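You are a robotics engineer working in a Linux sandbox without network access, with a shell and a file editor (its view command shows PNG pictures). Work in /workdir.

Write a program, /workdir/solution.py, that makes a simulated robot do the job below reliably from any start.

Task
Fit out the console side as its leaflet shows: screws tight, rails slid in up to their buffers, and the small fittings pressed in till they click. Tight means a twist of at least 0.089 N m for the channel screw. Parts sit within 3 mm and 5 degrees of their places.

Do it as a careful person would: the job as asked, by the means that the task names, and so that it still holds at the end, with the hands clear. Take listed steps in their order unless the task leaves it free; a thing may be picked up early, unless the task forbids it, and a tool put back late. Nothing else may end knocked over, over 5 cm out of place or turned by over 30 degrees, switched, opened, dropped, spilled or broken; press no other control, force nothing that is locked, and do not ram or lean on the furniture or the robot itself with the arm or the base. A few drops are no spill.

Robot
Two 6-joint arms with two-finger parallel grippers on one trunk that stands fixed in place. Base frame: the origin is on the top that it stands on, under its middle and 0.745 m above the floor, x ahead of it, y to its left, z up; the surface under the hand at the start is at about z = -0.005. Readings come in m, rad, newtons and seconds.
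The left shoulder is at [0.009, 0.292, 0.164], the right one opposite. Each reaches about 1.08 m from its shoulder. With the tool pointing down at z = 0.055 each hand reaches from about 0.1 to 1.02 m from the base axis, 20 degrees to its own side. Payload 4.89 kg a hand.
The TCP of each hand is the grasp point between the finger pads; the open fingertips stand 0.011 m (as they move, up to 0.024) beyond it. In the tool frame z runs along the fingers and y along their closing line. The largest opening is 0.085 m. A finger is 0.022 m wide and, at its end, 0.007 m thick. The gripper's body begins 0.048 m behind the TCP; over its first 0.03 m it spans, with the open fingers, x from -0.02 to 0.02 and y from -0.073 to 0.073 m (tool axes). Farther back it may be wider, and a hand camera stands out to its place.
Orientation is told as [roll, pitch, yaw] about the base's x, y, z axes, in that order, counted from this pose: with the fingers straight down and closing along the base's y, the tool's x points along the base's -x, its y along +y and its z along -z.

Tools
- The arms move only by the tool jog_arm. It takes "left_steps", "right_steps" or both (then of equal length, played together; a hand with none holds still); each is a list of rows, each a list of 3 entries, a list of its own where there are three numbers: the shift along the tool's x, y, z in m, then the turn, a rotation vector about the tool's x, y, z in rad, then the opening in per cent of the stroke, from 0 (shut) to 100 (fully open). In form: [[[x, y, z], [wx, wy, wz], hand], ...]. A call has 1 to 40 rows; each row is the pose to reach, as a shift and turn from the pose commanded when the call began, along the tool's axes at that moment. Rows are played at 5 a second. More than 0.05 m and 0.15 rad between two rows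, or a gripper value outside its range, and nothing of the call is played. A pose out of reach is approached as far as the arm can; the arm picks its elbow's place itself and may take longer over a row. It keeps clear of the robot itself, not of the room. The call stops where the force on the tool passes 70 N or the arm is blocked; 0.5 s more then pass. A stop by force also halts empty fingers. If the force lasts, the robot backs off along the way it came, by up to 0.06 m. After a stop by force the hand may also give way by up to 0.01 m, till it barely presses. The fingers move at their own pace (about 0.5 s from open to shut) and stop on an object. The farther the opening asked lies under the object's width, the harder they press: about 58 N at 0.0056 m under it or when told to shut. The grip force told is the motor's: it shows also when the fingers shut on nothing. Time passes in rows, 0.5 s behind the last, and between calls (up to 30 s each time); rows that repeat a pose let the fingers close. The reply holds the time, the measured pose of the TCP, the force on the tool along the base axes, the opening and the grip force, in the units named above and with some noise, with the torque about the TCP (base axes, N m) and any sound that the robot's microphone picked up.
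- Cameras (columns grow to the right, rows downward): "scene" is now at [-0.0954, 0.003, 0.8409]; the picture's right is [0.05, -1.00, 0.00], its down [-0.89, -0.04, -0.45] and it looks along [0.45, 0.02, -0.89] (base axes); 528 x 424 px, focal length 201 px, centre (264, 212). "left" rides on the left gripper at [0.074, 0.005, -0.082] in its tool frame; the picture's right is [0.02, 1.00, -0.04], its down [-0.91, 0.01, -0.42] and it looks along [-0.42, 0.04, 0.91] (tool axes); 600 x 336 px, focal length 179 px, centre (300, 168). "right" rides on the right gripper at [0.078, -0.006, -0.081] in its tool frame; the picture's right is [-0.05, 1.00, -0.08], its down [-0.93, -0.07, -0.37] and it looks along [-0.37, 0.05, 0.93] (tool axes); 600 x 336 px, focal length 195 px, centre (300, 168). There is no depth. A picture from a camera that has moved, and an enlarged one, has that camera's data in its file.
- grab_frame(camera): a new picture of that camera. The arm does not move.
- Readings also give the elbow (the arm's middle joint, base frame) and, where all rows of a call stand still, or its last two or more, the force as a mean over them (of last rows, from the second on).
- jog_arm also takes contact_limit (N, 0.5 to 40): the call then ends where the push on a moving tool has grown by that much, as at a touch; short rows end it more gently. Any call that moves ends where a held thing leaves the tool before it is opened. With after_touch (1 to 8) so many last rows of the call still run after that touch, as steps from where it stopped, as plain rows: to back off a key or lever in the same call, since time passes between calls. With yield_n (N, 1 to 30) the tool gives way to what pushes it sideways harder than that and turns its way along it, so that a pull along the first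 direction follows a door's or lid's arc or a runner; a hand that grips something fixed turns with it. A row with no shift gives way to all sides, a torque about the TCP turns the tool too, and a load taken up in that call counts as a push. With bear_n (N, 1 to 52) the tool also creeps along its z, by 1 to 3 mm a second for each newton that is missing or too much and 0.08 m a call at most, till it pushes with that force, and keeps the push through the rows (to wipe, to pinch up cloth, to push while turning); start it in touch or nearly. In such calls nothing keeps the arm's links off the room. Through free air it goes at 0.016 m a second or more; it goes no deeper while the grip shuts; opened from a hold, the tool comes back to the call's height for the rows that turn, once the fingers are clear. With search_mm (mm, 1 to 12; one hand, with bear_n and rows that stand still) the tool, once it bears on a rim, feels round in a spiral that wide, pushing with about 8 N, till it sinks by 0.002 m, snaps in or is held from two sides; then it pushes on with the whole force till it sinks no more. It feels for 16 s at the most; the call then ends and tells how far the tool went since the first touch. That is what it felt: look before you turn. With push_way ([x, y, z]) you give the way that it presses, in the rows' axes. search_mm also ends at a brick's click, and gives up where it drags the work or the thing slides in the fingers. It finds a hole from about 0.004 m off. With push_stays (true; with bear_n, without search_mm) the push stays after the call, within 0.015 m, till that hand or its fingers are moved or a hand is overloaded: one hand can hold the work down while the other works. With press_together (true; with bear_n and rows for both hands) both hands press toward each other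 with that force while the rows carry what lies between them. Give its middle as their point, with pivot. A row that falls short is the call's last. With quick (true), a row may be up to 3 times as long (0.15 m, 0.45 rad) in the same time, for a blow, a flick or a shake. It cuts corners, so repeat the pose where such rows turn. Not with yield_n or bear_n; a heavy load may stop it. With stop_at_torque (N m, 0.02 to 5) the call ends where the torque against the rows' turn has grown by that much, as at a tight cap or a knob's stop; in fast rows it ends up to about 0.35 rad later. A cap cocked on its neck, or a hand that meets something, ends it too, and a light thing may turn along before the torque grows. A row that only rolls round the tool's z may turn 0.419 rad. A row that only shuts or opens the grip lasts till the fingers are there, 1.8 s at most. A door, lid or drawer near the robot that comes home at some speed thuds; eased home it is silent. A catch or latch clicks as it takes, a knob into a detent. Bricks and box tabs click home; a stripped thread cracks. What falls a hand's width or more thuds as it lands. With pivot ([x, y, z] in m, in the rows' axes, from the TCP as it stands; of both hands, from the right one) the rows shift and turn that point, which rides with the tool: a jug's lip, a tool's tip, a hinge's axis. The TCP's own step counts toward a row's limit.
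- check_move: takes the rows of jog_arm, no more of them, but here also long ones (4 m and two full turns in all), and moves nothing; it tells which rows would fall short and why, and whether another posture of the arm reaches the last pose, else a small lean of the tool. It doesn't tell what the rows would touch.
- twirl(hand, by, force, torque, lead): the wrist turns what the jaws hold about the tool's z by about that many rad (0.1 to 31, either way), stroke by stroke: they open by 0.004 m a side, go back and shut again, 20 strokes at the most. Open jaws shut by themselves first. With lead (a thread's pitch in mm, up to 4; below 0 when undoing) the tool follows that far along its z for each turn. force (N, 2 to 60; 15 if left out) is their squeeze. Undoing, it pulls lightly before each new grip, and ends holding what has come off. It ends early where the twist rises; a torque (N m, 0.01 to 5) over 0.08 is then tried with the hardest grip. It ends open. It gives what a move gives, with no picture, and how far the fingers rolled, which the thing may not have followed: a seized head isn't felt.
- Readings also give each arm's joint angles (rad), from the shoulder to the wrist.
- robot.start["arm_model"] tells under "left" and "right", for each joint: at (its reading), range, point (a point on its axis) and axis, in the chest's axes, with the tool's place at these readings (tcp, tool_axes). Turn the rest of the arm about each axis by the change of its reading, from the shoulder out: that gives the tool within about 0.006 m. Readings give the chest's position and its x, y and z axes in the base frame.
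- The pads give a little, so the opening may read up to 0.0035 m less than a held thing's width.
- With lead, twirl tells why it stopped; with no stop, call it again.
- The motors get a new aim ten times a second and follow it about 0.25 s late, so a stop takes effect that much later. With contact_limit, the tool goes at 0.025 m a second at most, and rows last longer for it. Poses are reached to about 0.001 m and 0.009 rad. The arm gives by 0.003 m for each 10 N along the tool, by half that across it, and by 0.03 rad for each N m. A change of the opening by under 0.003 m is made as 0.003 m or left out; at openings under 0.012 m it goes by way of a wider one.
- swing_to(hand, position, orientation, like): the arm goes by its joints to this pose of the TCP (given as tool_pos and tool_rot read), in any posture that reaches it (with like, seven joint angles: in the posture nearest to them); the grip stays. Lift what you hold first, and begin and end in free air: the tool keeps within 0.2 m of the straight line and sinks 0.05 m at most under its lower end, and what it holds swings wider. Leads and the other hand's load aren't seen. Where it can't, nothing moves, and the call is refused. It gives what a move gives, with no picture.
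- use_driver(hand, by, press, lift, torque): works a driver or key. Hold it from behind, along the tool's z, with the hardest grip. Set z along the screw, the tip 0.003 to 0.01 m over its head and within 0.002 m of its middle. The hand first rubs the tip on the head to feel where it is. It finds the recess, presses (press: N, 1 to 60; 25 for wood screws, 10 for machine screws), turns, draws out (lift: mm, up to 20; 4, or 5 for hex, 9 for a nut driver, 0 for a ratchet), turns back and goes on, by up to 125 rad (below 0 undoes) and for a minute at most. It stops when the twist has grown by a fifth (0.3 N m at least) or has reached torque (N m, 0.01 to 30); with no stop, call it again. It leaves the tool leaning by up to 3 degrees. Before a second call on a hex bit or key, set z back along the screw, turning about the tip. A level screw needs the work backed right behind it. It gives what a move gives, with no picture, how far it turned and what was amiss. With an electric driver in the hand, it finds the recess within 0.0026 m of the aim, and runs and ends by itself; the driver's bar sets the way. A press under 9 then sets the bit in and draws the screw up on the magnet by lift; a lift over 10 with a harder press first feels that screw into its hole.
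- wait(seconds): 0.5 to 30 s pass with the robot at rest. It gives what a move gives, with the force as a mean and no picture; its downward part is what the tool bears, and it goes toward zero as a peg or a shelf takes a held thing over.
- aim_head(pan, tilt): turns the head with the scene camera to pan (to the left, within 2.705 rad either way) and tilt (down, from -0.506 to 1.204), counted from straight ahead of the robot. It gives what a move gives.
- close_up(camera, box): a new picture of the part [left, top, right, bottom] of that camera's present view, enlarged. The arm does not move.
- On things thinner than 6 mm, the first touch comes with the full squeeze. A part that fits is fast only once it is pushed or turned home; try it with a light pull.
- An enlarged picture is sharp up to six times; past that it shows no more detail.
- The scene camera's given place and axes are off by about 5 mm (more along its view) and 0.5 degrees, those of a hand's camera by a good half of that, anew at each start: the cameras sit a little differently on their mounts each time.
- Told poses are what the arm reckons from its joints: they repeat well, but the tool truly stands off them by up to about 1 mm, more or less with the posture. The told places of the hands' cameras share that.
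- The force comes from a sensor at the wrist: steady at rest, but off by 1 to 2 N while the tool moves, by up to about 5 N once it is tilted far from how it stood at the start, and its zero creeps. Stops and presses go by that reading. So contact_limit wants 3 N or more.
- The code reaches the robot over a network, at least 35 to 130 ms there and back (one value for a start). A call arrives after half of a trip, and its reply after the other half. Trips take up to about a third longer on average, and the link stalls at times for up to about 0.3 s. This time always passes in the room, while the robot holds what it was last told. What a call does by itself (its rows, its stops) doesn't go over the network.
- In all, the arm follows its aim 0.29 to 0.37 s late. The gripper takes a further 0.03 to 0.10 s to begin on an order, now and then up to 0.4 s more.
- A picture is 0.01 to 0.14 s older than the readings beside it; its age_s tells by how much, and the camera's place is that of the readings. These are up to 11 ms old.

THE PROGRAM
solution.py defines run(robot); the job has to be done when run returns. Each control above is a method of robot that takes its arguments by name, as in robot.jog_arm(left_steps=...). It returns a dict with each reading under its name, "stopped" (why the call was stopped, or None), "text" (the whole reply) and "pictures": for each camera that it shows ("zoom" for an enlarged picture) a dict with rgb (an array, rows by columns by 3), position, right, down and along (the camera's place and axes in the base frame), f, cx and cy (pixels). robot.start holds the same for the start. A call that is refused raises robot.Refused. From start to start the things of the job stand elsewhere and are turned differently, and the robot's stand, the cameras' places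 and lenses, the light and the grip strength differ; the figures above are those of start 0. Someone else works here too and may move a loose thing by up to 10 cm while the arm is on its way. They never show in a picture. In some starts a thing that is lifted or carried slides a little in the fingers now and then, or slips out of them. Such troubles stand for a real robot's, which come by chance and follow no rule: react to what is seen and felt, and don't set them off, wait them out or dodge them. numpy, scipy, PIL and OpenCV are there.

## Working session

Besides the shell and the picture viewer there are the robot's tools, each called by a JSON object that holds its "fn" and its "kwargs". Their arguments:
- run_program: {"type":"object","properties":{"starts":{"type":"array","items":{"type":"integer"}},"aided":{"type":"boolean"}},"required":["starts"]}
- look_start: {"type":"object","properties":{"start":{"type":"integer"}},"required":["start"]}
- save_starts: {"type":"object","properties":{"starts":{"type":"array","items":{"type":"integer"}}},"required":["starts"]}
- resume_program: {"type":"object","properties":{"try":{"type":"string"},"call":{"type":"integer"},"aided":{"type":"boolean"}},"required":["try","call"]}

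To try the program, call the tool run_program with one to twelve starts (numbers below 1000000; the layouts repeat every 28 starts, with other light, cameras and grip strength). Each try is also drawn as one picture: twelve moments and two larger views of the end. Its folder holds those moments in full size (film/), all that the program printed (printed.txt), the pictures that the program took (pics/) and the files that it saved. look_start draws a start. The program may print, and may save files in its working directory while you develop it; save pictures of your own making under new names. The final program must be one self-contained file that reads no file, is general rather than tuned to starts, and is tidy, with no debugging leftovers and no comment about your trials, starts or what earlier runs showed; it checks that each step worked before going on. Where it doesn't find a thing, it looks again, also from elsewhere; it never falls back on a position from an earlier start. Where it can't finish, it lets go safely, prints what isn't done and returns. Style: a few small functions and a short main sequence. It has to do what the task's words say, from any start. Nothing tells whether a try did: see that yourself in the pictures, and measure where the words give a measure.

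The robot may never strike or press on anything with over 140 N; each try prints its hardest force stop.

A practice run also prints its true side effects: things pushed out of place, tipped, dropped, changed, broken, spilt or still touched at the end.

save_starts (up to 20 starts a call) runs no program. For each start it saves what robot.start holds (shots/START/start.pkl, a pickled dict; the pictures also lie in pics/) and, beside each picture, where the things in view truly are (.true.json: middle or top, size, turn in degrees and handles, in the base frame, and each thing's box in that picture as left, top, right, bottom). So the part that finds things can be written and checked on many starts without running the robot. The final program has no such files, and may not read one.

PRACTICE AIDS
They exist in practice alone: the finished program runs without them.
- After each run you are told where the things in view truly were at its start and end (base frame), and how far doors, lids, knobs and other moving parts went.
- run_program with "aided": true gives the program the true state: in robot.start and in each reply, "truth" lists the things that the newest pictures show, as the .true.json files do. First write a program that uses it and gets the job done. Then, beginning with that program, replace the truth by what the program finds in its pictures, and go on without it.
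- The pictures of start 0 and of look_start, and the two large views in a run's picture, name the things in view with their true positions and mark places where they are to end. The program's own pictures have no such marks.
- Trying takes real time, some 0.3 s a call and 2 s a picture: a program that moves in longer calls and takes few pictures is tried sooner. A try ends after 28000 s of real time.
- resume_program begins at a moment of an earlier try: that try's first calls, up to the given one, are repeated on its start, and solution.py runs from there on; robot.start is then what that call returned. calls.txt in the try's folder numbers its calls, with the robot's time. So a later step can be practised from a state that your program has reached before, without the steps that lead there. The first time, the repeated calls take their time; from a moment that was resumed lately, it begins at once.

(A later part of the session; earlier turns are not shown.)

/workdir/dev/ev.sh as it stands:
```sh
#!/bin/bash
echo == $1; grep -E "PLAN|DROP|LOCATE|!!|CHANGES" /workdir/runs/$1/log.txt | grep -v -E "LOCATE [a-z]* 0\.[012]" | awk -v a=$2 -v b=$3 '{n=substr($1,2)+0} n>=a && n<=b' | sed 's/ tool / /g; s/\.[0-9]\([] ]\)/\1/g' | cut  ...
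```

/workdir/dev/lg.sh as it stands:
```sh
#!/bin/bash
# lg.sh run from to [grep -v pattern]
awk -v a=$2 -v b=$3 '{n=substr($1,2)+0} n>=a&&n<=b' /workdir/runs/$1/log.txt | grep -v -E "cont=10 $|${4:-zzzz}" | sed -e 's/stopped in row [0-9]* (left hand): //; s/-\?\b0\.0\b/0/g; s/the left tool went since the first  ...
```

{"fn": "run_program", "kwargs": {"starts": [56,57,61,62,63,65,66,68,72,73,74,70], "aided": true}}

```text
start 56: the program ran to its end; ended at 1793 s after 1047 calls; force stops 0; side effects: none; picture: runs/056_start56/film.png
truly, at the start (base frame, m): runner channel middle [0.22, 0.39, 0.007], turned -83.0 degrees; runner rail middle [0.395, 0.377, 0.017], turned -75.0 degrees; runner channel middle [0.287, 0.389, 0.007], turned -85.0 degrees; runner rail middle [0.462, 0.373, 0.017], turned -77.0 degrees; runner buffer middle [0.293, -0.17, 0.021], turned -91.0 degrees; release catch middle [0.336, -0.221, 0.016], turned -91.0 degrees; panel clip middle [0.291, -0.28, 0.016], turned -1.0 degrees; runner buffer middle [0.292, -0.21, 0.021], turned -90.0 degrees; release catch middle [0.334, -0.311, 0.016], turned -91.0 degrees; panel clip middle [0.289, -0.345, 0.016], turned -1.0 degrees; fluted dowel middle [0.202, -0.163, 0.014], turned -91.0 degrees; fluted dowel middle [0.201, -0.203, 0.014], turned -91.0 degrees; fluted dowel middle [0.2, -0.243, 0.014], turned -91.0 degrees; fluted dowel middle [0.2, -0.283, 0.014], turned -91.0 degrees; electric cross screwdriver middle [0.456, -0.266, 0.154], turned -121.0 degrees; console side leaflet middle [0.601, 0.111, 0.127], turned -99.0 degrees
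truly, at the end (base frame, m): runner channel middle [0.367, 0.069, 0.04], turned -91.0 degrees; runner rail middle [0.277, 0.081, 0.052], turned -91.0 degrees; runner channel middle [0.277, 0.071, 0.04], turned -91.0 degrees; runner rail middle [0.367, 0.078, 0.052], turned -91.0 degrees; runner buffer middle [0.274, -0.042, 0.05], turned -91.0 degrees; release catch middle [0.278, 0.131, 0.056], turned -91.0 degrees; panel clip middle [0.273, -0.081, 0.042], turned 89.0 degrees; runner buffer middle [0.364, -0.044, 0.05], turned -91.0 degrees; release catch middle [0.368, 0.128, 0.056], turned -91.0 degrees; panel clip middle [0.363, -0.083, 0.042], turned 89.0 degrees; fluted dowel middle [0.431, 0.157, 0.039], turned -90.0 degrees; fluted dowel middle [0.428, 0.047, 0.039], turned -91.0 degrees; fluted dowel middle [0.426, -0.063, 0.039], turned -90.0 degrees; console side leaflet middle [0.601, 0.111, 0.127], turned -99.0 degrees; console side middle [0.321, 0.049, 0.028], turned -91.0 degrees; cross screwdriver middle [0.5, -0.194, 0.096], turned -121.0 degrees
truly, parts that move: way bar (green end pushed in: it drives in; red: o slides from -5 (shut) to 5 (open) mm: 5 at the start, 5 to 5 on the way, 5 at the end; electric cross screwdriver shaft turns from 0 (shut) to 360 (open) degrees: 0.1 at the start, -7548.7 to 0.1 on the way, -7548.7 at the end
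#706 STOP stopped in row 5 (left hand): the held thing left the tool; the commanded pose is now the measured one
#706 TROUBLE the left arm was stopped in row 5 (left hand): the held thing left the tool; the commanded pose is n
#832 STOP stopped in row 15 (left hand): the held thing left the tool; the commanded pose is now the measured one
#832 TROUBLE the left arm was stopped in row 15 (left hand): the held thing left the tool; the commanded pose is 
#875 not taken dowel w37.6 True
#897 not taken dowel w38.4 True
#919 not taken dowel w38.4 False
The console side is fitted out.
calls 1047 cpu 314 real 1932

start 57: the program ran to its end; ended at 1584 s after 1000 calls; force stops 0; side effects: none; picture: runs/056_start57/film.png
truly, at the start (base frame, m): runner channel middle [0.182, 0.4, 0.003], turned -87.0 degrees; runner rail middle [0.348, 0.404, 0.012], turned -99.0 degrees; runner channel middle [0.274, 0.405, 0.003], turned -94.0 degrees; runner rail middle [0.426, 0.404, 0.012], turned -85.0 degrees; runner buffer middle [0.281, -0.175, 0.017], turned -84.0 degrees; release catch middle [0.321, -0.199, 0.011], turned -91.0 degrees; panel clip middle [0.276, -0.258, 0.011], turned -1.0 degrees; runner buffer middle [0.266, -0.215, 0.017], turned -86.0 degrees; release catch middle [0.319, -0.289, 0.011], turned -91.0 degrees; panel clip middle [0.274, -0.323, 0.011], turned -1.0 degrees; channel screw middle [0.23, -0.167, 0.008], turned -91.0 degrees; electric cross screwdriver middle [0.509, -0.27, 0.149], turned -129.0 degrees; way bar (green end pushed in: it drives in; red: o middle [0.505, -0.267, 0.099], slid to 0.005 (shut -0.005, open 0.005); cross screwdriver middle [0.562, -0.205, 0.091], turned -129.0 degrees; electric cross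 screwdriver shaft middle [0.51, -0.27, 0.046], turned to 0.1 degrees (shut 0.0, open 360.0); console side middle [0.307, 0.072, 0.023], turned -91.0 degrees
truly, at the end (base frame, m): runner channel middle [0.351, 0.092, 0.036], turned -91.0 degrees; runner rail middle [0.261, 0.103, 0.048], turned -91.0 degrees; runner channel middle [0.261, 0.094, 0.036], turned -91.0 degrees; runner rail middle [0.351, 0.101, 0.048], turned -91.0 degrees; runner buffer middle [0.259, -0.019, 0.046], turned -91.0 degrees; release catch middle [0.262, 0.153, 0.052], turned -92.0 degrees; panel clip middle [0.258, -0.058, 0.038], turned 90.0 degrees; runner buffer middle [0.349, -0.021, 0.046], turned -91.0 degrees; release catch middle [0.352, 0.151, 0.052], turned -91.0 degrees; panel clip middle [0.348, -0.06, 0.038], turned 90.0 degrees; channel screw middle [0.263, 0.164, 0.031], turned -147.0 degrees; fluted dowel middle [0.415, 0.18, 0.035], turned -91.0 degrees; fluted dowel middle [0.413, 0.07, 0.035], turned -89.0 degrees; fluted dowel middle [0.411, -0.04, 0.035], turned -90.0 degrees; console side leaflet middle [0.582, 0.241, 0.123], turned -87.0 degrees; console side middle [0.306, 0.072, 0.023], turned -91.0 degrees
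truly, parts that move: way bar (green end pushed in: it drives in; red: o slides from -5 (shut) to 5 (open) mm: 5 at the start, 5 to 5 on the way, 5 at the end; electric cross screwdriver shaft turns from 0 (shut) to 360 (open) degrees: 0.1 at the start, -7547 to 0.1 on the way, -7547 at the end
#528 STOP stopped in row 5 (left hand): the held thing left the tool; the commanded pose is now the measured one
#528 TROUBLE the left arm was stopped in row 5 (left hand): the held thing left the tool; the commanded pose is n
The console side is fitted out.
calls 1000 cpu 235 real 1807

start 61: the program ran to its end; ended at 1490 s after 977 calls; force stops 0; side effects: none; picture: runs/056_start61/film.png
truly, at the start (base frame, m): runner channel middle [0.234, 0.343, 0.009], turned -95.0 degrees; runner rail middle [0.427, 0.362, 0.018], turned -87.0 degrees; runner channel middle [0.344, 0.316, 0.009], turned -95.0 degrees; runner rail middle [0.492, 0.3, 0.018], turned -96.0 degrees; runner buffer middle [0.266, -0.221, 0.023], turned -87.0 degrees; release catch middle [0.304, -0.266, 0.017], turned -98.0 degrees; panel clip middle [0.252, -0.32, 0.017], turned -8.0 degrees; runner buffer middle [0.257, -0.273, 0.023], turned -88.0 degrees; release catch middle [0.291, -0.356, 0.017], turned -98.0 degrees; panel clip middle [0.243, -0.384, 0.017], turned -8.0 degrees; channel screw middle [0.217, -0.224, 0.014], turned -98.0 degrees; channel screw middle [0.21, -0.273, 0.014], turned -98.0 degrees; channel screw middle [0.203, -0.323, 0.014], turned -98.0 degrees; cross screwdriver middle [0.448, -0.322, 0.097], turned -109.0 degrees; electric cross screwdriver middle [0.42, -0.401, 0.155], turned -109.0 degrees; way bar (green end pushed in: it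 drives in; red: o middle [0.415, -0.4, 0.105], slid to 0.005 (shut -0.005, open 0.005)
truly, at the end (base frame, m): runner channel middle [0.37, 0.018, 0.042], turned -98.0 degrees; runner rail middle [0.37, 0.027, 0.054], turned -98.0 degrees; runner channel middle [0.281, 0.031, 0.042], turned -98.0 degrees; runner rail middle [0.281, 0.04, 0.054], turned -98.0 degrees; runner buffer middle [0.265, -0.081, 0.051], turned -98.0 degrees; release catch middle [0.289, 0.09, 0.058], turned -98.0 degrees; panel clip middle [0.259, -0.12, 0.043], turned 82.0 degrees; runner buffer middle [0.354, -0.094, 0.051], turned -98.0 degrees; release catch middle [0.378, 0.077, 0.058], turned -98.0 degrees; panel clip middle [0.348, -0.133, 0.043], turned 82.0 degrees; fluted dowel middle [0.444, 0.097, 0.041], turned -96.0 degrees; fluted dowel middle [0.428, -0.012, 0.041], turned -97.0 degrees; fluted dowel middle [0.412, -0.121, 0.041], turned -96.0 degrees; console side leaflet middle [0.608, 0.065, 0.129], turned -94.0 degrees; console side middle [0.322, 0.003, 0.029], turned -98.0 degrees; cross screwdriver middle [0.448, -0.322, 0.097], turned -109.0 degrees
truly, parts that move: way bar (green end pushed in: it drives in; red: o slides from -5 (shut) to 5 (open) mm: 5 at the start, 5 to 5 on the way, 5 at the end; electric cross screwdriver shaft turns from 0 (shut) to 360 (open) degrees: 0.1 at the start, -7496.7 to 0.1 on the way, -7496.7 at the end
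#848 TROUBLE the dowel does not click in
The console side is fitted out.
calls 977 cpu 137 real 1685

start 62: the program ran to its end; ended at 39 s after 32 calls; force stops 0; side effects: none; picture: runs/056_start62/film.png
truly, at the start (base frame, m): runner channel middle [0.221, 0.362, 0.005], turned -98.0 degrees; runner rail middle [0.393, 0.359, 0.014], turned -89.0 degrees; runner channel middle [0.318, 0.347, 0.005], turned -97.0 degrees; runner rail middle [0.466, 0.355, 0.014], turned -89.0 degrees; runner buffer middle [0.315, -0.191, 0.019], turned -89.0 degrees; release catch middle [0.327, -0.242, 0.013], turned -94.0 degrees; panel clip middle [0.279, -0.3, 0.013], turned -4.0 degrees; runner buffer middle [0.276, -0.214, 0.019], turned -105.0 degrees; release catch middle [0.322, -0.332, 0.013], turned -94.0 degrees; panel clip middle [0.275, -0.364, 0.013], turned -4.0 degrees; electric cross screwdriver middle [0.517, -0.276, 0.151], turned -88.0 degrees; console side leaflet middle [0.592, 0.106, 0.125], turned -97.0 degrees; way bar (green end pushed in: it drives in; red: o middle [0.513, -0.276, 0.1], slid to 0.005 (shut -0.005, open 0.005); cross screwdriver middle [0.515, -0.191, 0.093], turned -87.0 degrees; tool block middle [0.516, -0.233, 0.027], turned -87.0 degrees; console side middle [0.324, 0.028, 0.025], turned -94.0 degrees
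truly, at the end (base frame, m): runner channel middle [0.221, 0.362, 0.005], turned -98.0 degrees; runner rail middle [0.393, 0.359, 0.014], turned -89.0 degrees; runner channel middle [0.318, 0.347, 0.005], turned -97.0 degrees; runner rail middle [0.466, 0.355, 0.014], turned -89.0 degrees; runner buffer middle [0.315, -0.191, 0.019], turned -89.0 degrees; release catch middle [0.327, -0.242, 0.013], turned -94.0 degrees; panel clip middle [0.279, -0.3, 0.013], turned -4.0 degrees; runner buffer middle [0.276, -0.214, 0.019], turned -105.0 degrees; release catch middle [0.322, -0.332, 0.013], turned -94.0 degrees; panel clip middle [0.275, -0.364, 0.013], turned -4.0 degrees; channel screw middle [0.237, -0.207, 0.01], turned -94.0 degrees; channel screw middle [0.234, -0.257, 0.01], turned -94.0 degrees; channel screw middle [0.231, -0.307, 0.01], turned -94.0 degrees; console side middle [0.324, 0.028, 0.025], turned -94.0 degrees; console side leaflet middle [0.592, 0.106, 0.125], turned -97.0 degrees; cross screwdriver middle [0.515, -0.191, 0.093], turned -87.0 degrees
truly, parts that move: way bar (green end pushed in: it drives in; red: o slides from -5 (shut) to 5 (open) mm: 5 at the start, 5 to 5 on the way, 5 at the end; electric cross screwdriver shaft turns from 0 (shut) to 360 (open) degrees: 0.1 at the start, 0.1 to 0.1 on the way, 0.1 at the end
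#28 TROUBLE the right camera does not make out the panel's holes
Stopped: the right camera does not make out the panel's holes. Not done: the fitting of each channel, screw, buffer, rail, catch, clip, dowel.
calls 32 cpu 1 real 23

start 63: the program ran to its end; ended at 1307 s after 828 calls; force stops 0; side effects: none; picture: runs/056_start63/film.png
truly, at the start (base frame, m): runner channel middle [0.131, 0.214, 0.007], turned -76.0 degrees; runner rail middle [0.311, 0.271, 0.016], turned -68.0 degrees; runner channel middle [0.222, 0.248, 0.007], turned -73.0 degrees; runner rail middle [0.376, 0.282, 0.016], turned -75.0 degrees; runner buffer middle [0.372, -0.319, 0.021], turned -75.0 degrees; release catch middle [0.423, -0.326, 0.015], turned -76.0 degrees; panel clip middle [0.395, -0.395, 0.015], turned 14.0 degrees; runner buffer middle [0.376, -0.352, 0.021], turned -74.0 degrees; release catch middle [0.445, -0.413, 0.015], turned -76.0 degrees; panel clip middle [0.411, -0.458, 0.015], turned 14.0 degrees; channel screw middle [0.326, -0.319, 0.012], turned -76.0 degrees; channel screw middle [0.338, -0.368, 0.012], turned -76.0 degrees; channel screw middle [0.351, -0.416, 0.012], turned -76.0 degrees; channel screw middle [0.363, -0.465, 0.012], turned -76.0 degrees; fluted dowel middle [0.278, -0.305, 0.013], turned -76.0 degrees; fluted dowel middle [0.288, -0.344, 0.013], turned -76.0 degrees
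truly, at the end (base frame, m): runner channel middle [0.376, -0.038, 0.04], turned -76.0 degrees; runner rail middle [0.286, -0.051, 0.052], turned -76.0 degrees; runner channel middle [0.288, -0.06, 0.04], turned -76.0 degrees; runner rail middle [0.373, -0.028, 0.052], turned -76.0 degrees; runner buffer middle [0.315, -0.169, 0.049], turned -76.0 degrees; release catch middle [0.274, -0.002, 0.056], turned -76.0 degrees; panel clip middle [0.325, -0.207, 0.041], turned 104.0 degrees; runner buffer middle [0.403, -0.148, 0.049], turned -75.0 degrees; release catch middle [0.361, 0.02, 0.056], turned -76.0 degrees; panel clip middle [0.413, -0.185, 0.041], turned 104.0 degrees; channel screw middle [0.271, 0.008, 0.035], turned -116.0 degrees; channel screw middle [0.299, -0.103, 0.035], turned -115.0 degrees; channel screw middle [0.359, 0.03, 0.035], turned -116.0 degrees; channel screw middle [0.387, -0.081, 0.035], turned -135.0 degrees; fluted dowel middle [0.414, 0.064, 0.039], turned -76.0 degrees; fluted dowel middle [0.441, -0.043, 0.038], turned -72.0 degrees
The console side is fitted out.
calls 828 cpu 74 real 1509

start 65: the program ran to its end; ended at 1816 s after 1236 calls; force stops 0; side effects: none; picture: runs/056_start65/film.png
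truly, at the start (base frame, m): runner channel middle [0.241, 0.362, 0.008], turned -86.0 degrees; runner rail middle [0.397, 0.344, 0.018], turned -91.0 degrees; runner channel middle [0.319, 0.356, 0.008], turned -93.0 degrees; runner rail middle [0.482, 0.33, 0.018], turned -109.0 degrees; runner buffer middle [0.269, -0.195, 0.022], turned -102.0 degrees; release catch middle [0.307, -0.25, 0.017], turned -97.0 degrees; panel clip middle [0.257, -0.304, 0.017], turned -7.0 degrees; runner buffer middle [0.271, -0.237, 0.022], turned -123.0 degrees; release catch middle [0.297, -0.339, 0.017], turned -97.0 degrees; panel clip middle [0.249, -0.369, 0.017], turned -7.0 degrees; fluted dowel middle [0.18, -0.179, 0.015], turned -97.0 degrees; fluted dowel middle [0.175, -0.219, 0.015], turned -97.0 degrees; electric cross screwdriver middle [0.501, -0.309, 0.155], turned -69.0 degrees; console side leaflet middle [0.614, 0.11, 0.128], turned -95.0 degrees; cross screwdriver middle [0.472, -0.23, 0.097], turned -69.0 degrees; electric cross screwdriver shaft middle [0.501, -0.308, 0.051], turned to 0.1 degrees (shut 0.0, open 360.0)
truly, at the end (base frame, m): runner channel middle [0.366, 0.037, 0.041], turned -97.0 degrees; runner rail middle [0.278, 0.056, 0.053], turned -97.0 degrees; runner channel middle [0.277, 0.047, 0.041], turned -97.0 degrees; runner rail middle [0.367, 0.046, 0.053], turned -97.0 degrees; runner buffer middle [0.264, -0.065, 0.051], turned 83.0 degrees; release catch middle [0.284, 0.106, 0.057], turned -97.0 degrees; panel clip middle [0.259, -0.104, 0.043], turned 84.0 degrees; runner buffer middle [0.352, -0.076, 0.051], turned -97.0 degrees; release catch middle [0.373, 0.095, 0.057], turned -97.0 degrees; panel clip middle [0.348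, -0.114, 0.043], turned 83.0 degrees; fluted dowel middle [0.438, 0.118, 0.041], turned -97.0 degrees; fluted dowel middle [0.425, 0.008, 0.04], turned -96.0 degrees; fluted dowel middle [0.412, -0.101, 0.042], turned -97.0 degrees; console side leaflet middle [0.614, 0.11, 0.128], turned -95.0 degrees; console side middle [0.319, 0.021, 0.029], turned -97.0 degrees; cross screwdriver middle [0.472, -0.23, 0.097], turned -69.0 degrees
truly, parts that move: electric cross screwdriver shaft turns from 0 (shut) to 360 (open) degrees: 0.1 at the start, -7530 to 0.1 on the way, -7530 at the end; way bar (green end pushed in: it drives in; red: o slides from -5 (shut) to 5 (open) mm: 5 at the start, 5 to 5 on the way, 5 at the end
#340 STOP stopped in row 4 (left hand): the held thing left the tool; the commanded pose is now the measured one
#340 TROUBLE the left arm was stopped in row 4 (left hand): the held thing left the tool; the commanded pose is n
#359 not taken buffer w36.0 True
#396 TROUBLE the buffer does not click in
#614 STOP stopped in row 4 (left hand): the held thing left the tool; the commanded pose is now the measured one
#614 TROUBLE the left arm was stopped in row 4 (left hand): the held thing left the tool; the commanded pose is n
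#939 not taken dowel w18.0 False
The console side is fitted out.
calls 1236 cpu 213 real 1891

start 66: the program ran to its end; ended at 1266 s after 841 calls; force stops 0; side effects: none; picture: runs/056_start66/film.png
truly, at the start (base frame, m): runner channel middle [0.223, 0.373, 0.012], turned -102.0 degrees; runner rail middle [0.395, 0.355, 0.021], turned -90.0 degrees; runner channel middle [0.328, 0.355, 0.012], turned -95.0 degrees; runner rail middle [0.503, 0.328, 0.017], turned -95.0 degrees; runner buffer middle [0.286, -0.196, 0.025], turned -95.0 degrees; release catch middle [0.312, -0.239, 0.02], turned -96.0 degrees; panel clip middle [0.262, -0.295, 0.02], turned -6.0 degrees; runner buffer middle [0.267, -0.246, 0.025], turned -90.0 degrees; release catch middle [0.303, -0.329, 0.02], turned -96.0 degrees; panel clip middle [0.256, -0.359, 0.02], turned -6.0 degrees; channel screw middle [0.223, -0.2, 0.017], turned -96.0 degrees; channel screw middle [0.218, -0.25, 0.017], turned -96.0 degrees; channel screw middle [0.214, -0.3, 0.017], turned -96.0 degrees; channel screw middle [0.209, -0.35, 0.017], turned -96.0 degrees; electric cross screwdriver middle [0.453, -0.353, 0.158], turned -117.0 degrees; console side leaflet middle [0.623, 0.132, 0.131], turned -98.0 degrees
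truly, at the end (base frame, m): runner channel middle [0.366, 0.048, 0.045], turned -96.0 degrees; runner rail middle [0.276, 0.066, 0.056], turned -96.0 degrees; runner channel middle [0.276, 0.057, 0.045], turned -96.0 degrees; runner rail middle [0.366, 0.057, 0.056], turned -95.0 degrees; runner buffer middle [0.265, -0.056, 0.054], turned -95.0 degrees; release catch middle [0.281, 0.116, 0.06], turned -96.0 degrees; panel clip middle [0.261, -0.095, 0.046], turned 85.0 degrees; runner buffer middle [0.355, -0.064, 0.054], turned -95.0 degrees; release catch middle [0.371, 0.107, 0.06], turned -96.0 degrees; panel clip middle [0.351, -0.103, 0.046], turned 84.0 degrees; fluted dowel middle [0.436, 0.131, 0.043], turned -95.0 degrees; fluted dowel middle [0.425, 0.021, 0.045], turned -95.0 degrees; fluted dowel middle [0.415, -0.088, 0.043], turned -95.0 degrees; console side leaflet middle [0.623, 0.132, 0.131], turned -98.0 degrees; console side middle [0.319, 0.031, 0.032], turned -96.0 degrees; cross screwdriver middle [0.493, -0.279, 0.1], turned -118.0 degrees
truly, parts that move: way bar (green end pushed in: it drives in; red: o slides from -5 (shut) to 5 (open) mm: 5 at the start, 5 to 5 on the way, 5 at the end; electric cross screwdriver shaft turns from 0 (shut) to 360 (open) degrees: 0.1 at the start, -7547.1 to 0.1 on the way, -7547.1 at the end
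#134 not taken channel w55.4 False
#454 not taken rail w48.0 True
The console side is fitted out.
calls 841 cpu 89 real 1418

start 68: the program ran to its end; ended at 5569 s after 14442 calls; force stops 0; side effects: none; picture: runs/056_start68/film.png
truly, at the start (base frame, m): runner channel middle [0.061, 0.21, 0.004], turned -83.0 degrees; runner rail middle [0.224, 0.241, 0.013], turned -79.0 degrees; runner channel middle [0.14, 0.232, 0.004], turned -84.0 degrees; runner rail middle [0.294, 0.264, 0.013], turned -79.0 degrees; runner buffer middle [0.286, -0.294, 0.018], turned -71.0 degrees; release catch middle [0.326, -0.349, 0.012], turned -77.0 degrees; panel clip middle [0.297, -0.417, 0.012], turned 13.0 degrees; runner buffer middle [0.277, -0.335, 0.018], turned -88.0 degrees; release catch middle [0.346, -0.436, 0.012], turned -77.0 degrees; panel clip middle [0.311, -0.48, 0.012], turned 13.0 degrees; fluted dowel middle [0.209, -0.442, 0.01], turned -77.0 degrees; console side leaflet middle [0.489, 0.087, 0.124], turned -74.0 degrees; cross screwdriver middle [0.503, -0.322, 0.092], turned -109.0 degrees; electric cross screwdriver middle [0.475, -0.402, 0.15], turned -109.0 degrees; console side middle [0.246, -0.09, 0.024], turned -77.0 degrees; way bar (green end pushed in: it drives in; red: o middle [0.47, -0.4, 0.099], slid to 0.005 (shut -0.005, open 0.005)
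truly, at the end (base frame, m): runner channel middle [0.285, -0.059, 0.037], turned -77.0 degrees; runner rail middle [0.283, -0.05, 0.048], turned -77.0 degrees; runner channel middle [0.198, -0.08, 0.037], turned -77.0 degrees; runner rail middle [0.195, -0.071, 0.048], turned -77.0 degrees; runner buffer middle [0.223, -0.19, 0.046], turned -77.0 degrees; release catch middle [0.184, -0.022, 0.053], turned -77.0 degrees; panel clip middle [0.32, -0.207, 0.038], turned 103.0 degrees; runner buffer middle [0.311, -0.169, 0.046], turned -77.0 degrees; release catch middle [0.272, -0.002, 0.053], turned -77.0 degrees; panel clip middle [0.232, -0.228, 0.038], turned 103.0 degrees; channel screw middle [0.182, -0.011, 0.031], turned -118.0 degrees; electric cross screwdriver middle [0.473, -0.398, 0.15], turned -109.0 degrees; tool block middle [0.49, -0.361, 0.026], turned -109.0 degrees; cross screwdriver middle [0.503, -0.322, 0.092], turned -109.0 degrees; console side middle [0.246, -0.09, 0.024], turned -77.0 degrees
truly, parts that move: way bar (green end pushed in: it drives in; red: o slides from -5 (shut) to 5 (open) mm: 5 at the start, 5 to 5 on the way, 5 at the end; electric cross screwdriver shaft turns from 0 (shut) to 360 (open) degrees: -7582.1 at the start, -7582.1 to -7582.1 on the way, -7582.1 at the end
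#476 STOP stopped in row 20 (left hand): the held thing left the tool; the commanded pose is now the measured one
#476 TROUBLE the left arm was stopped in row 20 (left hand): the held thing left the tool; the commanded pose is 
#677 STOP stopped in row 8 (left hand): the held thing left the tool; the commanded pose is now the measured one
#677 TROUBLE the left arm was stopped in row 8 (left hand): the held thing left the tool; the commanded pose is n
#746 not taken dowel w18.1 True
#757 not taken dowel w18.1 True
#775 STOP stopped in row 10 (left hand): the held thing left the tool; the commanded pose is now the measured one
Stopped: the left arm has no free way. Not done: the fitting of each dowel.
calls 14442 cpu 1454 real 10757

start 72: the program ran to its end; ended at 1365 s after 835 calls; force stops 0; side effects: none; picture: runs/056_start72/film.png
truly, at the start (base frame, m): runner channel middle [0.174, 0.233, 0.003], turned -77.0 degrees; runner rail middle [0.362, 0.282, 0.013], turned -82.0 degrees; runner channel middle [0.251, 0.244, 0.003], turned -78.0 degrees; runner rail middle [0.426, 0.256, 0.013], turned -83.0 degrees; runner buffer middle [0.349, -0.292, 0.017], turned -92.0 degrees; release catch middle [0.384, -0.35, 0.012], turned -84.0 degrees; panel clip middle [0.347, -0.414, 0.012], turned 6.0 degrees; runner buffer middle [0.328, -0.34, 0.017], turned -85.0 degrees; release catch middle [0.394, -0.439, 0.012], turned -84.0 degrees; panel clip middle [0.354, -0.479, 0.012], turned 6.0 degrees; electric cross screwdriver middle [0.502, -0.426, 0.15], turned -101.0 degrees; console side leaflet middle [0.587, 0.047, 0.123], turned -84.0 degrees; console side middle [0.334, -0.084, 0.024], turned -84.0 degrees; way bar (green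 end pushed in: it drives in; red: o middle [0.497, -0.425, 0.099], slid to 0.005 (shut -0.005, open 0.005); cross screwdriver middle [0.519, -0.343, 0.092], turned -101.0 degrees; electric cross screwdriver shaft middle [0.502, -0.425, 0.046], turned to 0.1 degrees (shut 0.0, open 360.0)
truly, at the end (base frame, m): runner channel middle [0.376, -0.058, 0.036], turned -84.0 degrees; runner rail middle [0.375, -0.048, 0.048], turned -84.0 degrees; runner channel middle [0.287, -0.067, 0.036], turned -84.0 degrees; runner rail middle [0.285, -0.058, 0.048], turned -84.0 degrees; runner buffer middle [0.299, -0.18, 0.046], turned -84.0 degrees; release catch middle [0.28, -0.009, 0.052], turned -84.0 degrees; panel clip middle [0.303, -0.219, 0.038], turned 97.0 degrees; runner buffer middle [0.389, -0.17, 0.046], turned -84.0 degrees; release catch middle [0.369, 0.001, 0.052], turned -83.0 degrees; panel clip middle [0.393, -0.209, 0.038], turned 96.0 degrees; fluted dowel middle [0.428, 0.038, 0.035], turned -81.0 degrees; fluted dowel middle [0.44, -0.072, 0.035], turned -83.0 degrees; fluted dowel middle [0.452, -0.181, 0.035], turned -84.0 degrees; console side leaflet middle [0.587, 0.047, 0.123], turned -84.0 degrees; console side middle [0.334, -0.083, 0.024], turned -84.0 degrees; cross screwdriver middle [0.519, -0.343, 0.092], turned -101.0 degrees
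truly, parts that move: way bar (green end pushed in: it drives in; red: o slides from -5 (shut) to 5 (open) mm: 5 at the start, 5 to 5 on the way, 5 at the end; electric cross screwdriver shaft turns from 0 (shut) to 360 (open) degrees: 0.1 at the start, -7587.9 to 0.1 on the way, -7587.9 at the end
The console side is fitted out.
calls 835 cpu 71 real 1497

start 73: the program ran to its end; ended at 1489 s after 964 calls; force stops 0; side effects: none; picture: runs/056_start73/film.png
truly, at the start (base frame, m): runner channel middle [0.196, 0.392, 0.003], turned -87.0 degrees; runner rail middle [0.341, 0.396, 0.012], turned -88.0 degrees; runner channel middle [0.275, 0.398, 0.003], turned -90.0 degrees; runner rail middle [0.422, 0.396, 0.012], turned -80.0 degrees; runner buffer middle [0.305, -0.142, 0.017], turned -87.0 degrees; release catch middle [0.324, -0.204, 0.011], turned -89.0 degrees; panel clip middle [0.281, -0.264, 0.011], turned 1.0 degrees; runner buffer middle [0.283, -0.188, 0.017], turned -131.0 degrees; release catch middle [0.325, -0.294, 0.011], turned -89.0 degrees; panel clip middle [0.282, -0.329, 0.011], turned 1.0 degrees; channel screw middle [0.231, -0.175, 0.008], turned -89.0 degrees; channel screw middle [0.232, -0.225, 0.008], turned -89.0 degrees; channel screw middle [0.233, -0.275, 0.008], turned -89.0 degrees; channel screw middle [0.234, -0.325, 0.008], turned -89.0 degrees; electric cross screwdriver middle [0.462, -0.302, 0.149], turned -75.0 degrees; way bar (green end pushed in: it drives in; red: o middle [0.457, -0.303, 0.099], slid to 0.005 (shut -0.005, open 0.005)
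truly, at the end (base frame, m): runner channel middle [0.344, 0.088, 0.036], turned -89.0 degrees; runner rail middle [0.255, 0.095, 0.048], turned -89.0 degrees; runner channel middle [0.254, 0.086, 0.036], turned -89.0 degrees; runner rail middle [0.344, 0.097, 0.048], turned -89.0 degrees; runner buffer middle [0.256, -0.027, 0.046], turned -89.0 degrees; release catch middle [0.254, 0.145, 0.052], turned -89.0 degrees; panel clip middle [0.347, -0.064, 0.038], turned 92.0 degrees; runner buffer middle [0.346, -0.025, 0.046], turned -89.0 degrees; release catch middle [0.343, 0.147, 0.052], turned -89.0 degrees; panel clip middle [0.257, -0.066, 0.038], turned 91.0 degrees; fluted dowel middle [0.404, 0.178, 0.035], turned -87.0 degrees; fluted dowel middle [0.406, 0.068, 0.035], turned -88.0 degrees; fluted dowel middle [0.408, -0.042, 0.035], turned -89.0 degrees; console side leaflet middle [0.593, 0.1, 0.123], turned -85.0 degrees; console side middle [0.299, 0.066, 0.023], turned -89.0 degrees; cross screwdriver middle [0.441, -0.221, 0.091], turned -75.0 degrees
truly, parts that move: way bar (green end pushed in: it drives in; red: o slides from -5 (shut) to 5 (open) mm: 5 at the start, 5 to 5 on the way, 5 at the end; electric cross screwdriver shaft turns from 0 (shut) to 360 (open) degrees: 0.1 at the start, -7534.4 to 0.1 on the way, -7534.4 at the end
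#604 not taken clip w26.0 False
#806 TROUBLE the dowel does not click in
#843 TROUBLE the dowel meets something on its way
The console side is fitted out.
calls 964 cpu 117 real 1680

start 74: the program ran to its end; ended at 1384 s after 914 calls; force stops 0; side effects: none; picture: runs/056_start74/film.png
truly, at the start (base frame, m): runner channel middle [0.182, 0.403, 0.009], turned -93.0 degrees; runner rail middle [0.342, 0.399, 0.018], turned -84.0 degrees; runner channel middle [0.274, 0.406, 0.009], turned -88.0 degrees; runner rail middle [0.423, 0.405, 0.018], turned -95.0 degrees; runner buffer middle [0.297, -0.155, 0.022], turned -93.0 degrees; release catch middle [0.345, -0.192, 0.017], turned -88.0 degrees; panel clip middle [0.303, -0.254, 0.017], turned 2.0 degrees; runner buffer middle [0.301, -0.194, 0.022], turned -88.0 degrees; release catch middle [0.348, -0.282, 0.017], turned -88.0 degrees; panel clip middle [0.306, -0.319, 0.017], turned 2.0 degrees; fluted dowel middle [0.209, -0.142, 0.015], turned -88.0 degrees; electric cross screwdriver middle [0.482, -0.27, 0.155], turned -105.0 degrees; console side leaflet middle [0.605, 0.212, 0.129], turned -83.0 degrees; cross screwdriver middle [0.505, -0.189, 0.097], turned -105.0 degrees; way bar (green end pushed in: it drives in; red: o middle [0.478, -0.269, 0.104], slid to 0.005 (shut -0.005, open 0.005); electric cross screwdriver shaft middle [0.483, -0.27, 0.051], turned to 0.1 degrees (shut 0.0, open 360.0)
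truly, at the end (base frame, m): runner channel middle [0.36, 0.099, 0.042], turned -88.0 degrees; runner rail middle [0.269, 0.105, 0.053], turned -88.0 degrees; runner channel middle [0.27, 0.096, 0.042], turned -88.0 degrees; runner rail middle [0.359, 0.108, 0.053], turned -88.0 degrees; runner buffer middle [0.274, -0.017, 0.051], turned -88.0 degrees; release catch middle [0.268, 0.155, 0.058], turned -88.0 degrees; panel clip middle [0.275, -0.056, 0.043], turned 93.0 degrees; runner buffer middle [0.364, -0.014, 0.051], turned -88.0 degrees; release catch middle [0.357, 0.158, 0.058], turned -88.0 degrees; panel clip middle [0.365, -0.052, 0.043], turned 92.0 degrees; channel screw middle [0.267, 0.166, 0.036], turned -143.0 degrees; fluted dowel middle [0.419, 0.191, 0.04], turned -88.0 degrees; fluted dowel middle [0.422, 0.081, 0.04], turned -89.0 degrees; fluted dowel middle [0.426, -0.029, 0.04], turned -99.0 degrees; console side leaflet middle [0.605, 0.212, 0.129], turned -83.0 degrees; console side middle [0.316, 0.077, 0.029], turned -88.0 degrees
truly, parts that move: way bar (green end pushed in: it drives in; red: o slides from -5 (shut) to 5 (open) mm: 5 at the start, 5 to 5 on the way, 5 at the end; electric cross screwdriver shaft turns from 0 (shut) to 360 (open) degrees: 0.1 at the start, -1845 to 0.1 on the way, -1845 at the end
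#368 STOP stopped in row 12 (left hand): the held thing left the tool; the commanded pose is now the measured one
#368 TROUBLE the left arm was stopped in row 12 (left hand): the held thing left the tool; the commanded pose is 
#752 STOP stopped in row 8 (left hand): the held thing left the tool; the commanded pose is now the measured one
#752 TROUBLE the left arm was stopped in row 8 (left hand): the held thing left the tool; the commanded pose is n
The console side is fitted out.
calls 914 cpu 93 real 1509

start 70: the program ran to its end; ended at 1265 s after 820 calls; force stops 0; side effects: none; picture: runs/056_start70/film.png
truly, at the start (base frame, m): runner channel middle [0.222, 0.368, 0.007], turned -106.0 degrees; runner rail middle [0.415, 0.408, 0.016], turned -83.0 degrees; runner channel middle [0.324, 0.379, 0.007], turned -99.0 degrees; runner rail middle [0.471, 0.423, 0.016], turned -82.0 degrees; runner buffer middle [0.376, -0.172, 0.021], turned -96.0 degrees; release catch middle [0.397, -0.218, 0.015], turned -87.0 degrees; panel clip middle [0.356, -0.28, 0.015], turned 3.0 degrees; runner buffer middle [0.358, -0.204, 0.021], turned -95.0 degrees; release catch middle [0.401, -0.308, 0.015], turned -87.0 degrees; panel clip middle [0.359, -0.345, 0.015], turned 3.0 degrees; fluted dowel middle [0.259, -0.17, 0.013], turned -87.0 degrees; fluted dowel middle [0.261, -0.21, 0.013], turned -87.0 degrees; electric cross screwdriver middle [0.557, -0.291, 0.153], turned -97.0 degrees; way bar (green end pushed in: it drives in; red: o middle [0.552, -0.291, 0.103], slid to 0.005 (shut -0.005, open 0.005); cross screwdriver middle [0.568, -0.208, 0.095], turned -96.0 degrees; console side leaflet middle [0.653, 0.186, 0.127],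 turned -90.0 degrees
truly, at the end (base frame, m): runner channel middle [0.407, 0.074, 0.04], turned -87.0 degrees; runner rail middle [0.316, 0.079, 0.052], turned -87.0 degrees; runner channel middle [0.317, 0.07, 0.04], turned -87.0 degrees; runner rail middle [0.406, 0.083, 0.052], turned -87.0 degrees; runner buffer middle [0.322, -0.043, 0.049], turned -87.0 degrees; release catch middle [0.313, 0.129, 0.056], turned -87.0 degrees; panel clip middle [0.324, -0.082, 0.041], turned 93.0 degrees; runner buffer middle [0.412, -0.039, 0.049], turned -87.0 degrees; release catch middle [0.404, 0.133, 0.056], turned -87.0 degrees; panel clip middle [0.414, -0.078, 0.041], turned 94.0 degrees; channel screw middle [0.313, 0.139, 0.035], turned -128.0 degrees; channel screw middle [0.319, 0.025, 0.035], turned -129.0 degrees; fluted dowel middle [0.464, 0.166, 0.039], turned -86.0 degrees; fluted dowel middle [0.47, 0.056, 0.04], turned -88.0 degrees; fluted dowel middle [0.475, -0.054, 0.039], turned -85.0 degrees; console side leaflet middle [0.653, 0.186, 0.127], turned -90.0 degrees
truly, parts that move: way bar (green end pushed in: it drives in; red: o slides from -5 (shut) to 5 (open) mm: 5 at the start, 5 to 5 on the way, 5 at the end; electric cross screwdriver shaft turns from 0 (shut) to 360 (open) degrees: 0.1 at the start, -7590.7 to 0.1 on the way, -7590.7 at the end
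The console side is fitted out.
calls 820 cpu 73 real 1413
```

```bash
cd /workdir; cat runs/056_start62/log.txt; cat src/b_panel.py; dev/lg.sh 056_start74 150 400 | grep -E "driver|height" | cut -c1-260 | head -30
```

```text
#28 !! TROUBLE the right camera does not make out the panel's holes
# ---------------------------------------------------------------- the panel
# Its frame lies in the middle of its top face, with x toward the edge that takes the clips.

LANES = (-45.0, 45.0)
DOWEL_HOLES = [(x, y) for y in (107.0, -107.0) for x in (-110.0, 0.0, 110.0)]
PEG_X, SCREW_X, CLIP_X = (-131.0, 64.0), (-91.0, 24.0), 131.0
HOLES = np.array([(x, y, 0.0) for x, y in DOWEL_HOLES]
                 + [(x, y, 0.0) for y in LANES for x in PEG_X + SCREW_X]
                 + [(CLIP_X, y + side, 0.0) for y in LANES for side in (-10, 10)])
PANEL_TOP = 42.0  # over the bench


def dark_spots(view):
    """The middles of the dark spots that have bright ground all round them."""
    grey = view.rgb.mean(2)
    ground = cv2.morphologyEx(cv2.GaussianBlur(grey, (0, 0), 1.0), cv2.MORPH_CLOSE, np.ones((31, 31)))
    dark = (grey < 0.75 * ground) & (ground > 0.7 * np.percentile(grey, 98))
    _, labels, boxes, _ = cv2.connectedComponentsWithStats(dark.astype(np.uint8))
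    spots = []
    for label, (x, y, w, h, area) in enumerate(boxes):
        if area < max(3, 0.4 * w * h) or not view.shows(np.array([[x, y], [x + w, y + h]]), 6).all():
            continue
        window = np.s_[y - 6:y + h + 6, x - 6:x + w + 6]
        away = cv2.distanceTransform((labels[window] != label).astype(np.uint8), cv2.DIST_L2, 3)
        ring = grey[window][(away > 2.5) & (away < 5)]
        weight = np.clip(1.86 - 2 * grey[window] / np.median(ring), 0, 1) * (away < 2.5)
        if np.percentile(ring, 2) > 0.8 * np.median(ring) and weight.sum() > 1:
            rows, columns = np.mgrid[window]
            spots.append([np.average(columns, weights=weight), np.average(rows, weights=weight)])
    return np.reshape(spots, (-1, 2))


def match_pattern(pattern, points, tolerance, stretch):
    """Lays a flat pattern over the points. Gives the indices of the pairs that meet, in both."""
    model, seen = pattern[:, 0] + 1j * pattern[:, 1], points[:, 0] + 1j * points[:, 1]
    first, second = np.nonzero(~np.eye(len(seen), dtype=bool))
    best, pairs = 0.0, (np.zeros(0, int), np.zeros(0, int))
    for a, b in itertools.combinations(model, 2):
        factor = (seen[second] - seen[first]) / (b - a)
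        fits = abs(abs(factor) - 1) < stretch
        if abs(b - a) < 60 or not fits.any():
            continue
        laid = seen[first[fits], None] + factor[fits, None] * (model - a)
        misses = abs(laid[:, :, None] - seen)
        scores = np.clip(1 - (misses.min(2) / tolerance) ** 2, 0, 1).sum(1)
        if scores.max() > best:
            best, miss = scores.max(), misses[scores.argmax()]
            met = np.flatnonzero(miss.min(1) < tolerance)
            pairs = met, miss.argmin(1)[met]
    return pairs


def lay_flat(pattern, points):
    """The level pose that brings the pattern's points nearest to the given ones."""
    a, b = (pattern - pattern.mean(0)) @ [1, 1j, 0], (points - points.mean(0)) @ [1, 1j, 0]
    return shift(*points.mean(0)) @ turn(z=np.angle(np.vdot(a, b), deg=True)) @ shift(*-pattern.mean(0))


def panel_holes(view, z):
    """The panel's holes that the view shows, in the panel's frame, and their pixels."""
    spots = dark_spots(view)[:80]
    holes, seen = match_pattern(HOLES, view.on_level(spots, z), 3.0, 0.1)
    return HOLES[holes], spots[seen]


def white_of(view, panel):
    white = np.median(view.sample(view.rgb, view.project(apply(panel, 0.5 * HOLES))), axis=0)
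    return white / white.mean()


def find_panel(robot):
    """The panel's rough pose and its white in enlarged pictures, from the head camera."""
    z = PANEL_TOP - 5
    for pan in (None, 0.0, 0.5, -0.5):
        if pan is not None:
            robot.aim_head(pan=pan, tilt=1.1)
        wide = View(robot.grab_frame(camera="scene")["pictures"]["scene"])
        places = np.array([(x, y, z) for x in range(200, 520, 20) for y in range(-300, 320, 20)], float)
        square = np.array([(x, y, 0) for x in range(-100, 101, 25) for y in range(-125, 126, 25)])
        pixels = wide.project(places[:, None] + square).astype(np.float32)
        whiteness = cv2.remap(wide.rgb.min(2), pixels, None, cv2.INTER_LINEAR).mean(1)
        box = wide.box_round(places[whiteness.argmax()] + 1.4 * square, 2)
        view = View(robot.close_up(camera="scene", box=box)["pictures"]["zoom"])
        holes, pixels = panel_holes(view, z)
        if len(holes) >= 11:
            stretch = np.sqrt(view.on_level(pixels, z).var(0).sum() / holes.var(0).sum())
            panel = lay_flat(holes, view.on_level(pixels, view.pose[2, 3] + (z - view.pose[2, 3]) / stretch))
            return panel, white_of(view, panel)
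    raise Trouble("the console side is not to be seen")


def calibrate(hand, panel):
    """Views the panel's holes from several sides, to correct the hand's camera and the panel's pose."""
    sightings, mounts = [], []
    for x, y, z, roll, pitch, yaw in ((60, 0, 150, 0, 0, 0), (0, -30, 90, 0, 0, 80), (10, 0, 85, 22, 0, 30),
                                      (0, 0, 85, 0, -20, 0), (30, 0, 90, 0, 20, 0), (10, 0, 85, -22, 0, -30),
                                      (0, 30, 90, 0, 0, -80), (20, 0, 60, 0, 0, 0)):
        hand.move(shift(*panel[:3, 3] + (x, y, z)) @ turn(roll, pitch) @ turn(z=yaw) @ DOWN)
        hand.settle()
        view = View(hand.robot.grab_frame(camera=hand.name)["pictures"][hand.name])
        holes, pixels = panel_holes(view, panel[2, 3])
        mounts.append(to_six(inv(hand.mount) @ inv(hand.pose) @ view.told))
        if len(holes) >= 6 and gap(lay_flat(holes, view.on_level(pixels, panel[2, 3])), panel)[1] < 5:
            sightings.append((view, holes, pixels))
    if len(sightings) < 5:
        raise Trouble(f"the {hand.name} camera does not make out the panel's holes")

    def misses(x):
        errors = [x[:3] / 30, x[3:6] / 3]
        for view, holes, pixels in sightings:
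            view.pose = view.told @ from_six(x[:6])
            errors.append((view.project(apply(panel @ shift(*x[6:9]) @ turn(z=x[9]), holes)) - pixels).ravel())
        return np.concatenate(errors)

    x = least_squares(misses, least_squares(misses, np.zeros(10), loss="soft_l1").x, loss="cauchy", f_scale=0.4).x
    hand.correction = from_six(x[:6])
    hand.mount = hand.mount @ from_six(np.mean(mounts, axis=0))
    hand.panel = panel @ shift(*x[6:9]) @ turn(z=x[9])


#155 height 4.4
#191 height -0.4
#213 height -0.7
#235 height 2.7
#263 height -0.4
#277 PART driver
#283 PLAN driver at [351 157 -36 0 73] tool [351 157 159 0 73] c1 w42 goal [-1 0 20 0 90] tool [-1 0 215 0 90]
#286 spot driver 0.90 [-3.6 -0.7 0 0 0 0.2] true[0.5 0.3 0.1 -90.1]t0
#288 spot driver 0.78 [-0.1 -0.1 0 0 0 0.1] true[0.6 0.4 0.1 -90.3]t0
#296 show_bit driver 1.11 [0 0 1.3 0 0 0] true[1.3 0.2 -0.9 -89.8]t0
#299 driver heard: click | turned: 0 | stopped: the twist has grown [-0.12, 0.08, 0.12]
#299 height 4.6
#305 show_bit driver 1.14 [-0.7 0 0 0 0.2 0] true[0.3 -0.2 -0.9 -90.2]t1
#308 driver heard: click | turned: 0 | stopped: the twist has grown [-0.09, 0.02, 0.07]
#308 height 4.9
#314 show_bit driver 1.29 [0.6 0 0.2 0 0.6 0] true[-2.6 -0.6 -1.8 -90.2]t1
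#317 driver heard: click | turned: 0 | stopped: the twist has grown [-0.13, 0.11, 0.13]
#317 height 4.8
#323 show_bit driver 1.42 [4.0 0 -0.2 0 -1.0 0] true[-3.8 0.2 -1.3 -89.9]t0
#326 driver heard: click | turned: 0 | stopped: the twist has grown [-0.1, 0.04, 0.09]
#326 height 4.5
#332 show_bit driver 1.32 [-0.6 0 0 0 -0.6 0] true[0.1 -0.4 -0.7 -90.1]t0
#336 return_driver tool stand 1.07 [0.1 -1.5 0 0 0 -0.1] true[-42.5 -0.7 0.1 0.2]t0
#339 height 54.6
#339 height 54.6
#339 height 54.6
#339 height 54.6
```

```bash
cd /workdir && ls runs/056_start62/pics | head -40; dev/ev.sh 056_start61 800 1000; dev/ev.sh 056_start73 590 1000
```

```text
000_left.json
000_left.png
000_right.json
000_right.png
000_scene.json
000_scene.png
001_scene.json
001_scene.png
002_zoom.json
002_zoom.png
008_right.json
008_right.png
012_right.json
012_right.png
015_right.json
015_right.png
019_right.json
019_right.png
022_right.json
022_right.png
026_right.json
026_right.png
029_right.json
029_right.png
033_right.json
033_right.png
== 056_start61
#820 PLAN dowel at [416 -114 -38 0 120] [406 -97 2 38 120] c1046 w8 goal [110 -107 -12 0 120] [100 -90 28 38 120]
#848 !! TROUBLE the dowel does not click in
#859 CHANGES 1.7[104 -90 5] 0.9[-103 -103 5] 0.8[346 271 -37]
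#868 LOCATE dowel 1.94 [111 -110 4 88 113] true[0 -0 0]t89
#885 PLAN dowel at [111 -110 4 88 113] [103 -90 25 0 -67] c175 w8 goal [-44 -84 4 90 -135] [-60 -100 24 2 45]
#909 LOCATE dowel 1.92 [-44 -84 4 90 -135] true[0 0 -0]t90
#911 PLAN dowel at [-66 -105 4 90 45] [-43 -83 25 45 45] c229 w8 goal [215 -114 -34 0 30] [197 -124 -3 45 -150]
#936 LOCATE dowel 0.87 [215 -113 -38 1 136] true[-0 0 -0]t180
#938 PLAN dowel at [215 -113 -38 1 26] [215 -114 4 1 26] c1 w8 goal [110 -107 -12 0 30] [110 -107 30 0 30]
== 056_start73
#601 PLAN clip at [235 -1 -26 0 -40] [235 -1 4 0 -40] c4 w16 goal [131 45 0 0 -90] [131 45 30 0 -90]
#604 !! not taken clip w26 False
#613 PLAN clip at [330 -23 -26 0 1] [330 -23 4 0 1] c1 w16 goal [131 45 0 0 90] [131 45 30 0 90]
#661 PLAN dowel at [215 -114 -38 0 15] [215 -114 4 0 15] c0 w8 goal [-110 107 -12 0 15] [-110 107 30 0 15]
#694 PLAN dowel at [254 -114 -38 0 15] [254 -114 4 0 15] c0 w8 goal [-0 107 -12 0 15] [-0 107 30 0 15]
#717 PLAN dowel at [295 -114 -38 0 15] [295 -114 4 0 15] c0 w8 goal [110 107 -12 0 15] [110 107 30 0 15]
#740 PLAN dowel at [335 -114 -38 0 15] [335 -114 4 0 15] c0 w8 goal [-110 -107 -12 0 15] [-110 -107 30 0 15]
#772 PLAN dowel at [375 -114 -38 0 15] [375 -114 4 0 15] c0 w8 goal [0 -107 -12 0 15] [0 -107 30 0 15]
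#806 !! TROUBLE the dowel does not click in
#817 CHANGES 1.4[-2 -108 19] 0.8[2 105 12] 0.7[-105 103 5]
#826 LOCATE dowel 1.89 [-2 -108 24 174 48] true[-0 0 -0]t5
#829 PLAN dowel at [0 -106 -6 6 -132] [-2 -109 36 6 -132] c0 w8 goal [0 -107 -12 0 -0] [0 -107 30 0 -0]
#843 !! TROUBLE the dowel meets something on its way
#859 LOCATE dowel 2.05 [25 -107 4 91 179] true[0 0 -0]t89
#863 PLAN dowel at [-5 -106 4 89 -1] [31 -107 21 60 -0] c223 w8 goal [215 -114 -34 0 -165] [199 -118 2 29 -167]
#888 LOCATE dowel 0.86 [214 -114 -8 179 -88] true[-0 -0 0]t0
#891 PLAN dowel at [215 -114 -38 1 13] [214 -115 4 1 13] c0 w8 goal [0 -107 -12 0 15] [0 -107 30 0 15]
#924 PLAN dowel at [414 -115 -38 0 0] [414 -115 4 0 0] c1 w8 goal [110 -107 -12 0 -0] [110 -107 30 0 -0]
```

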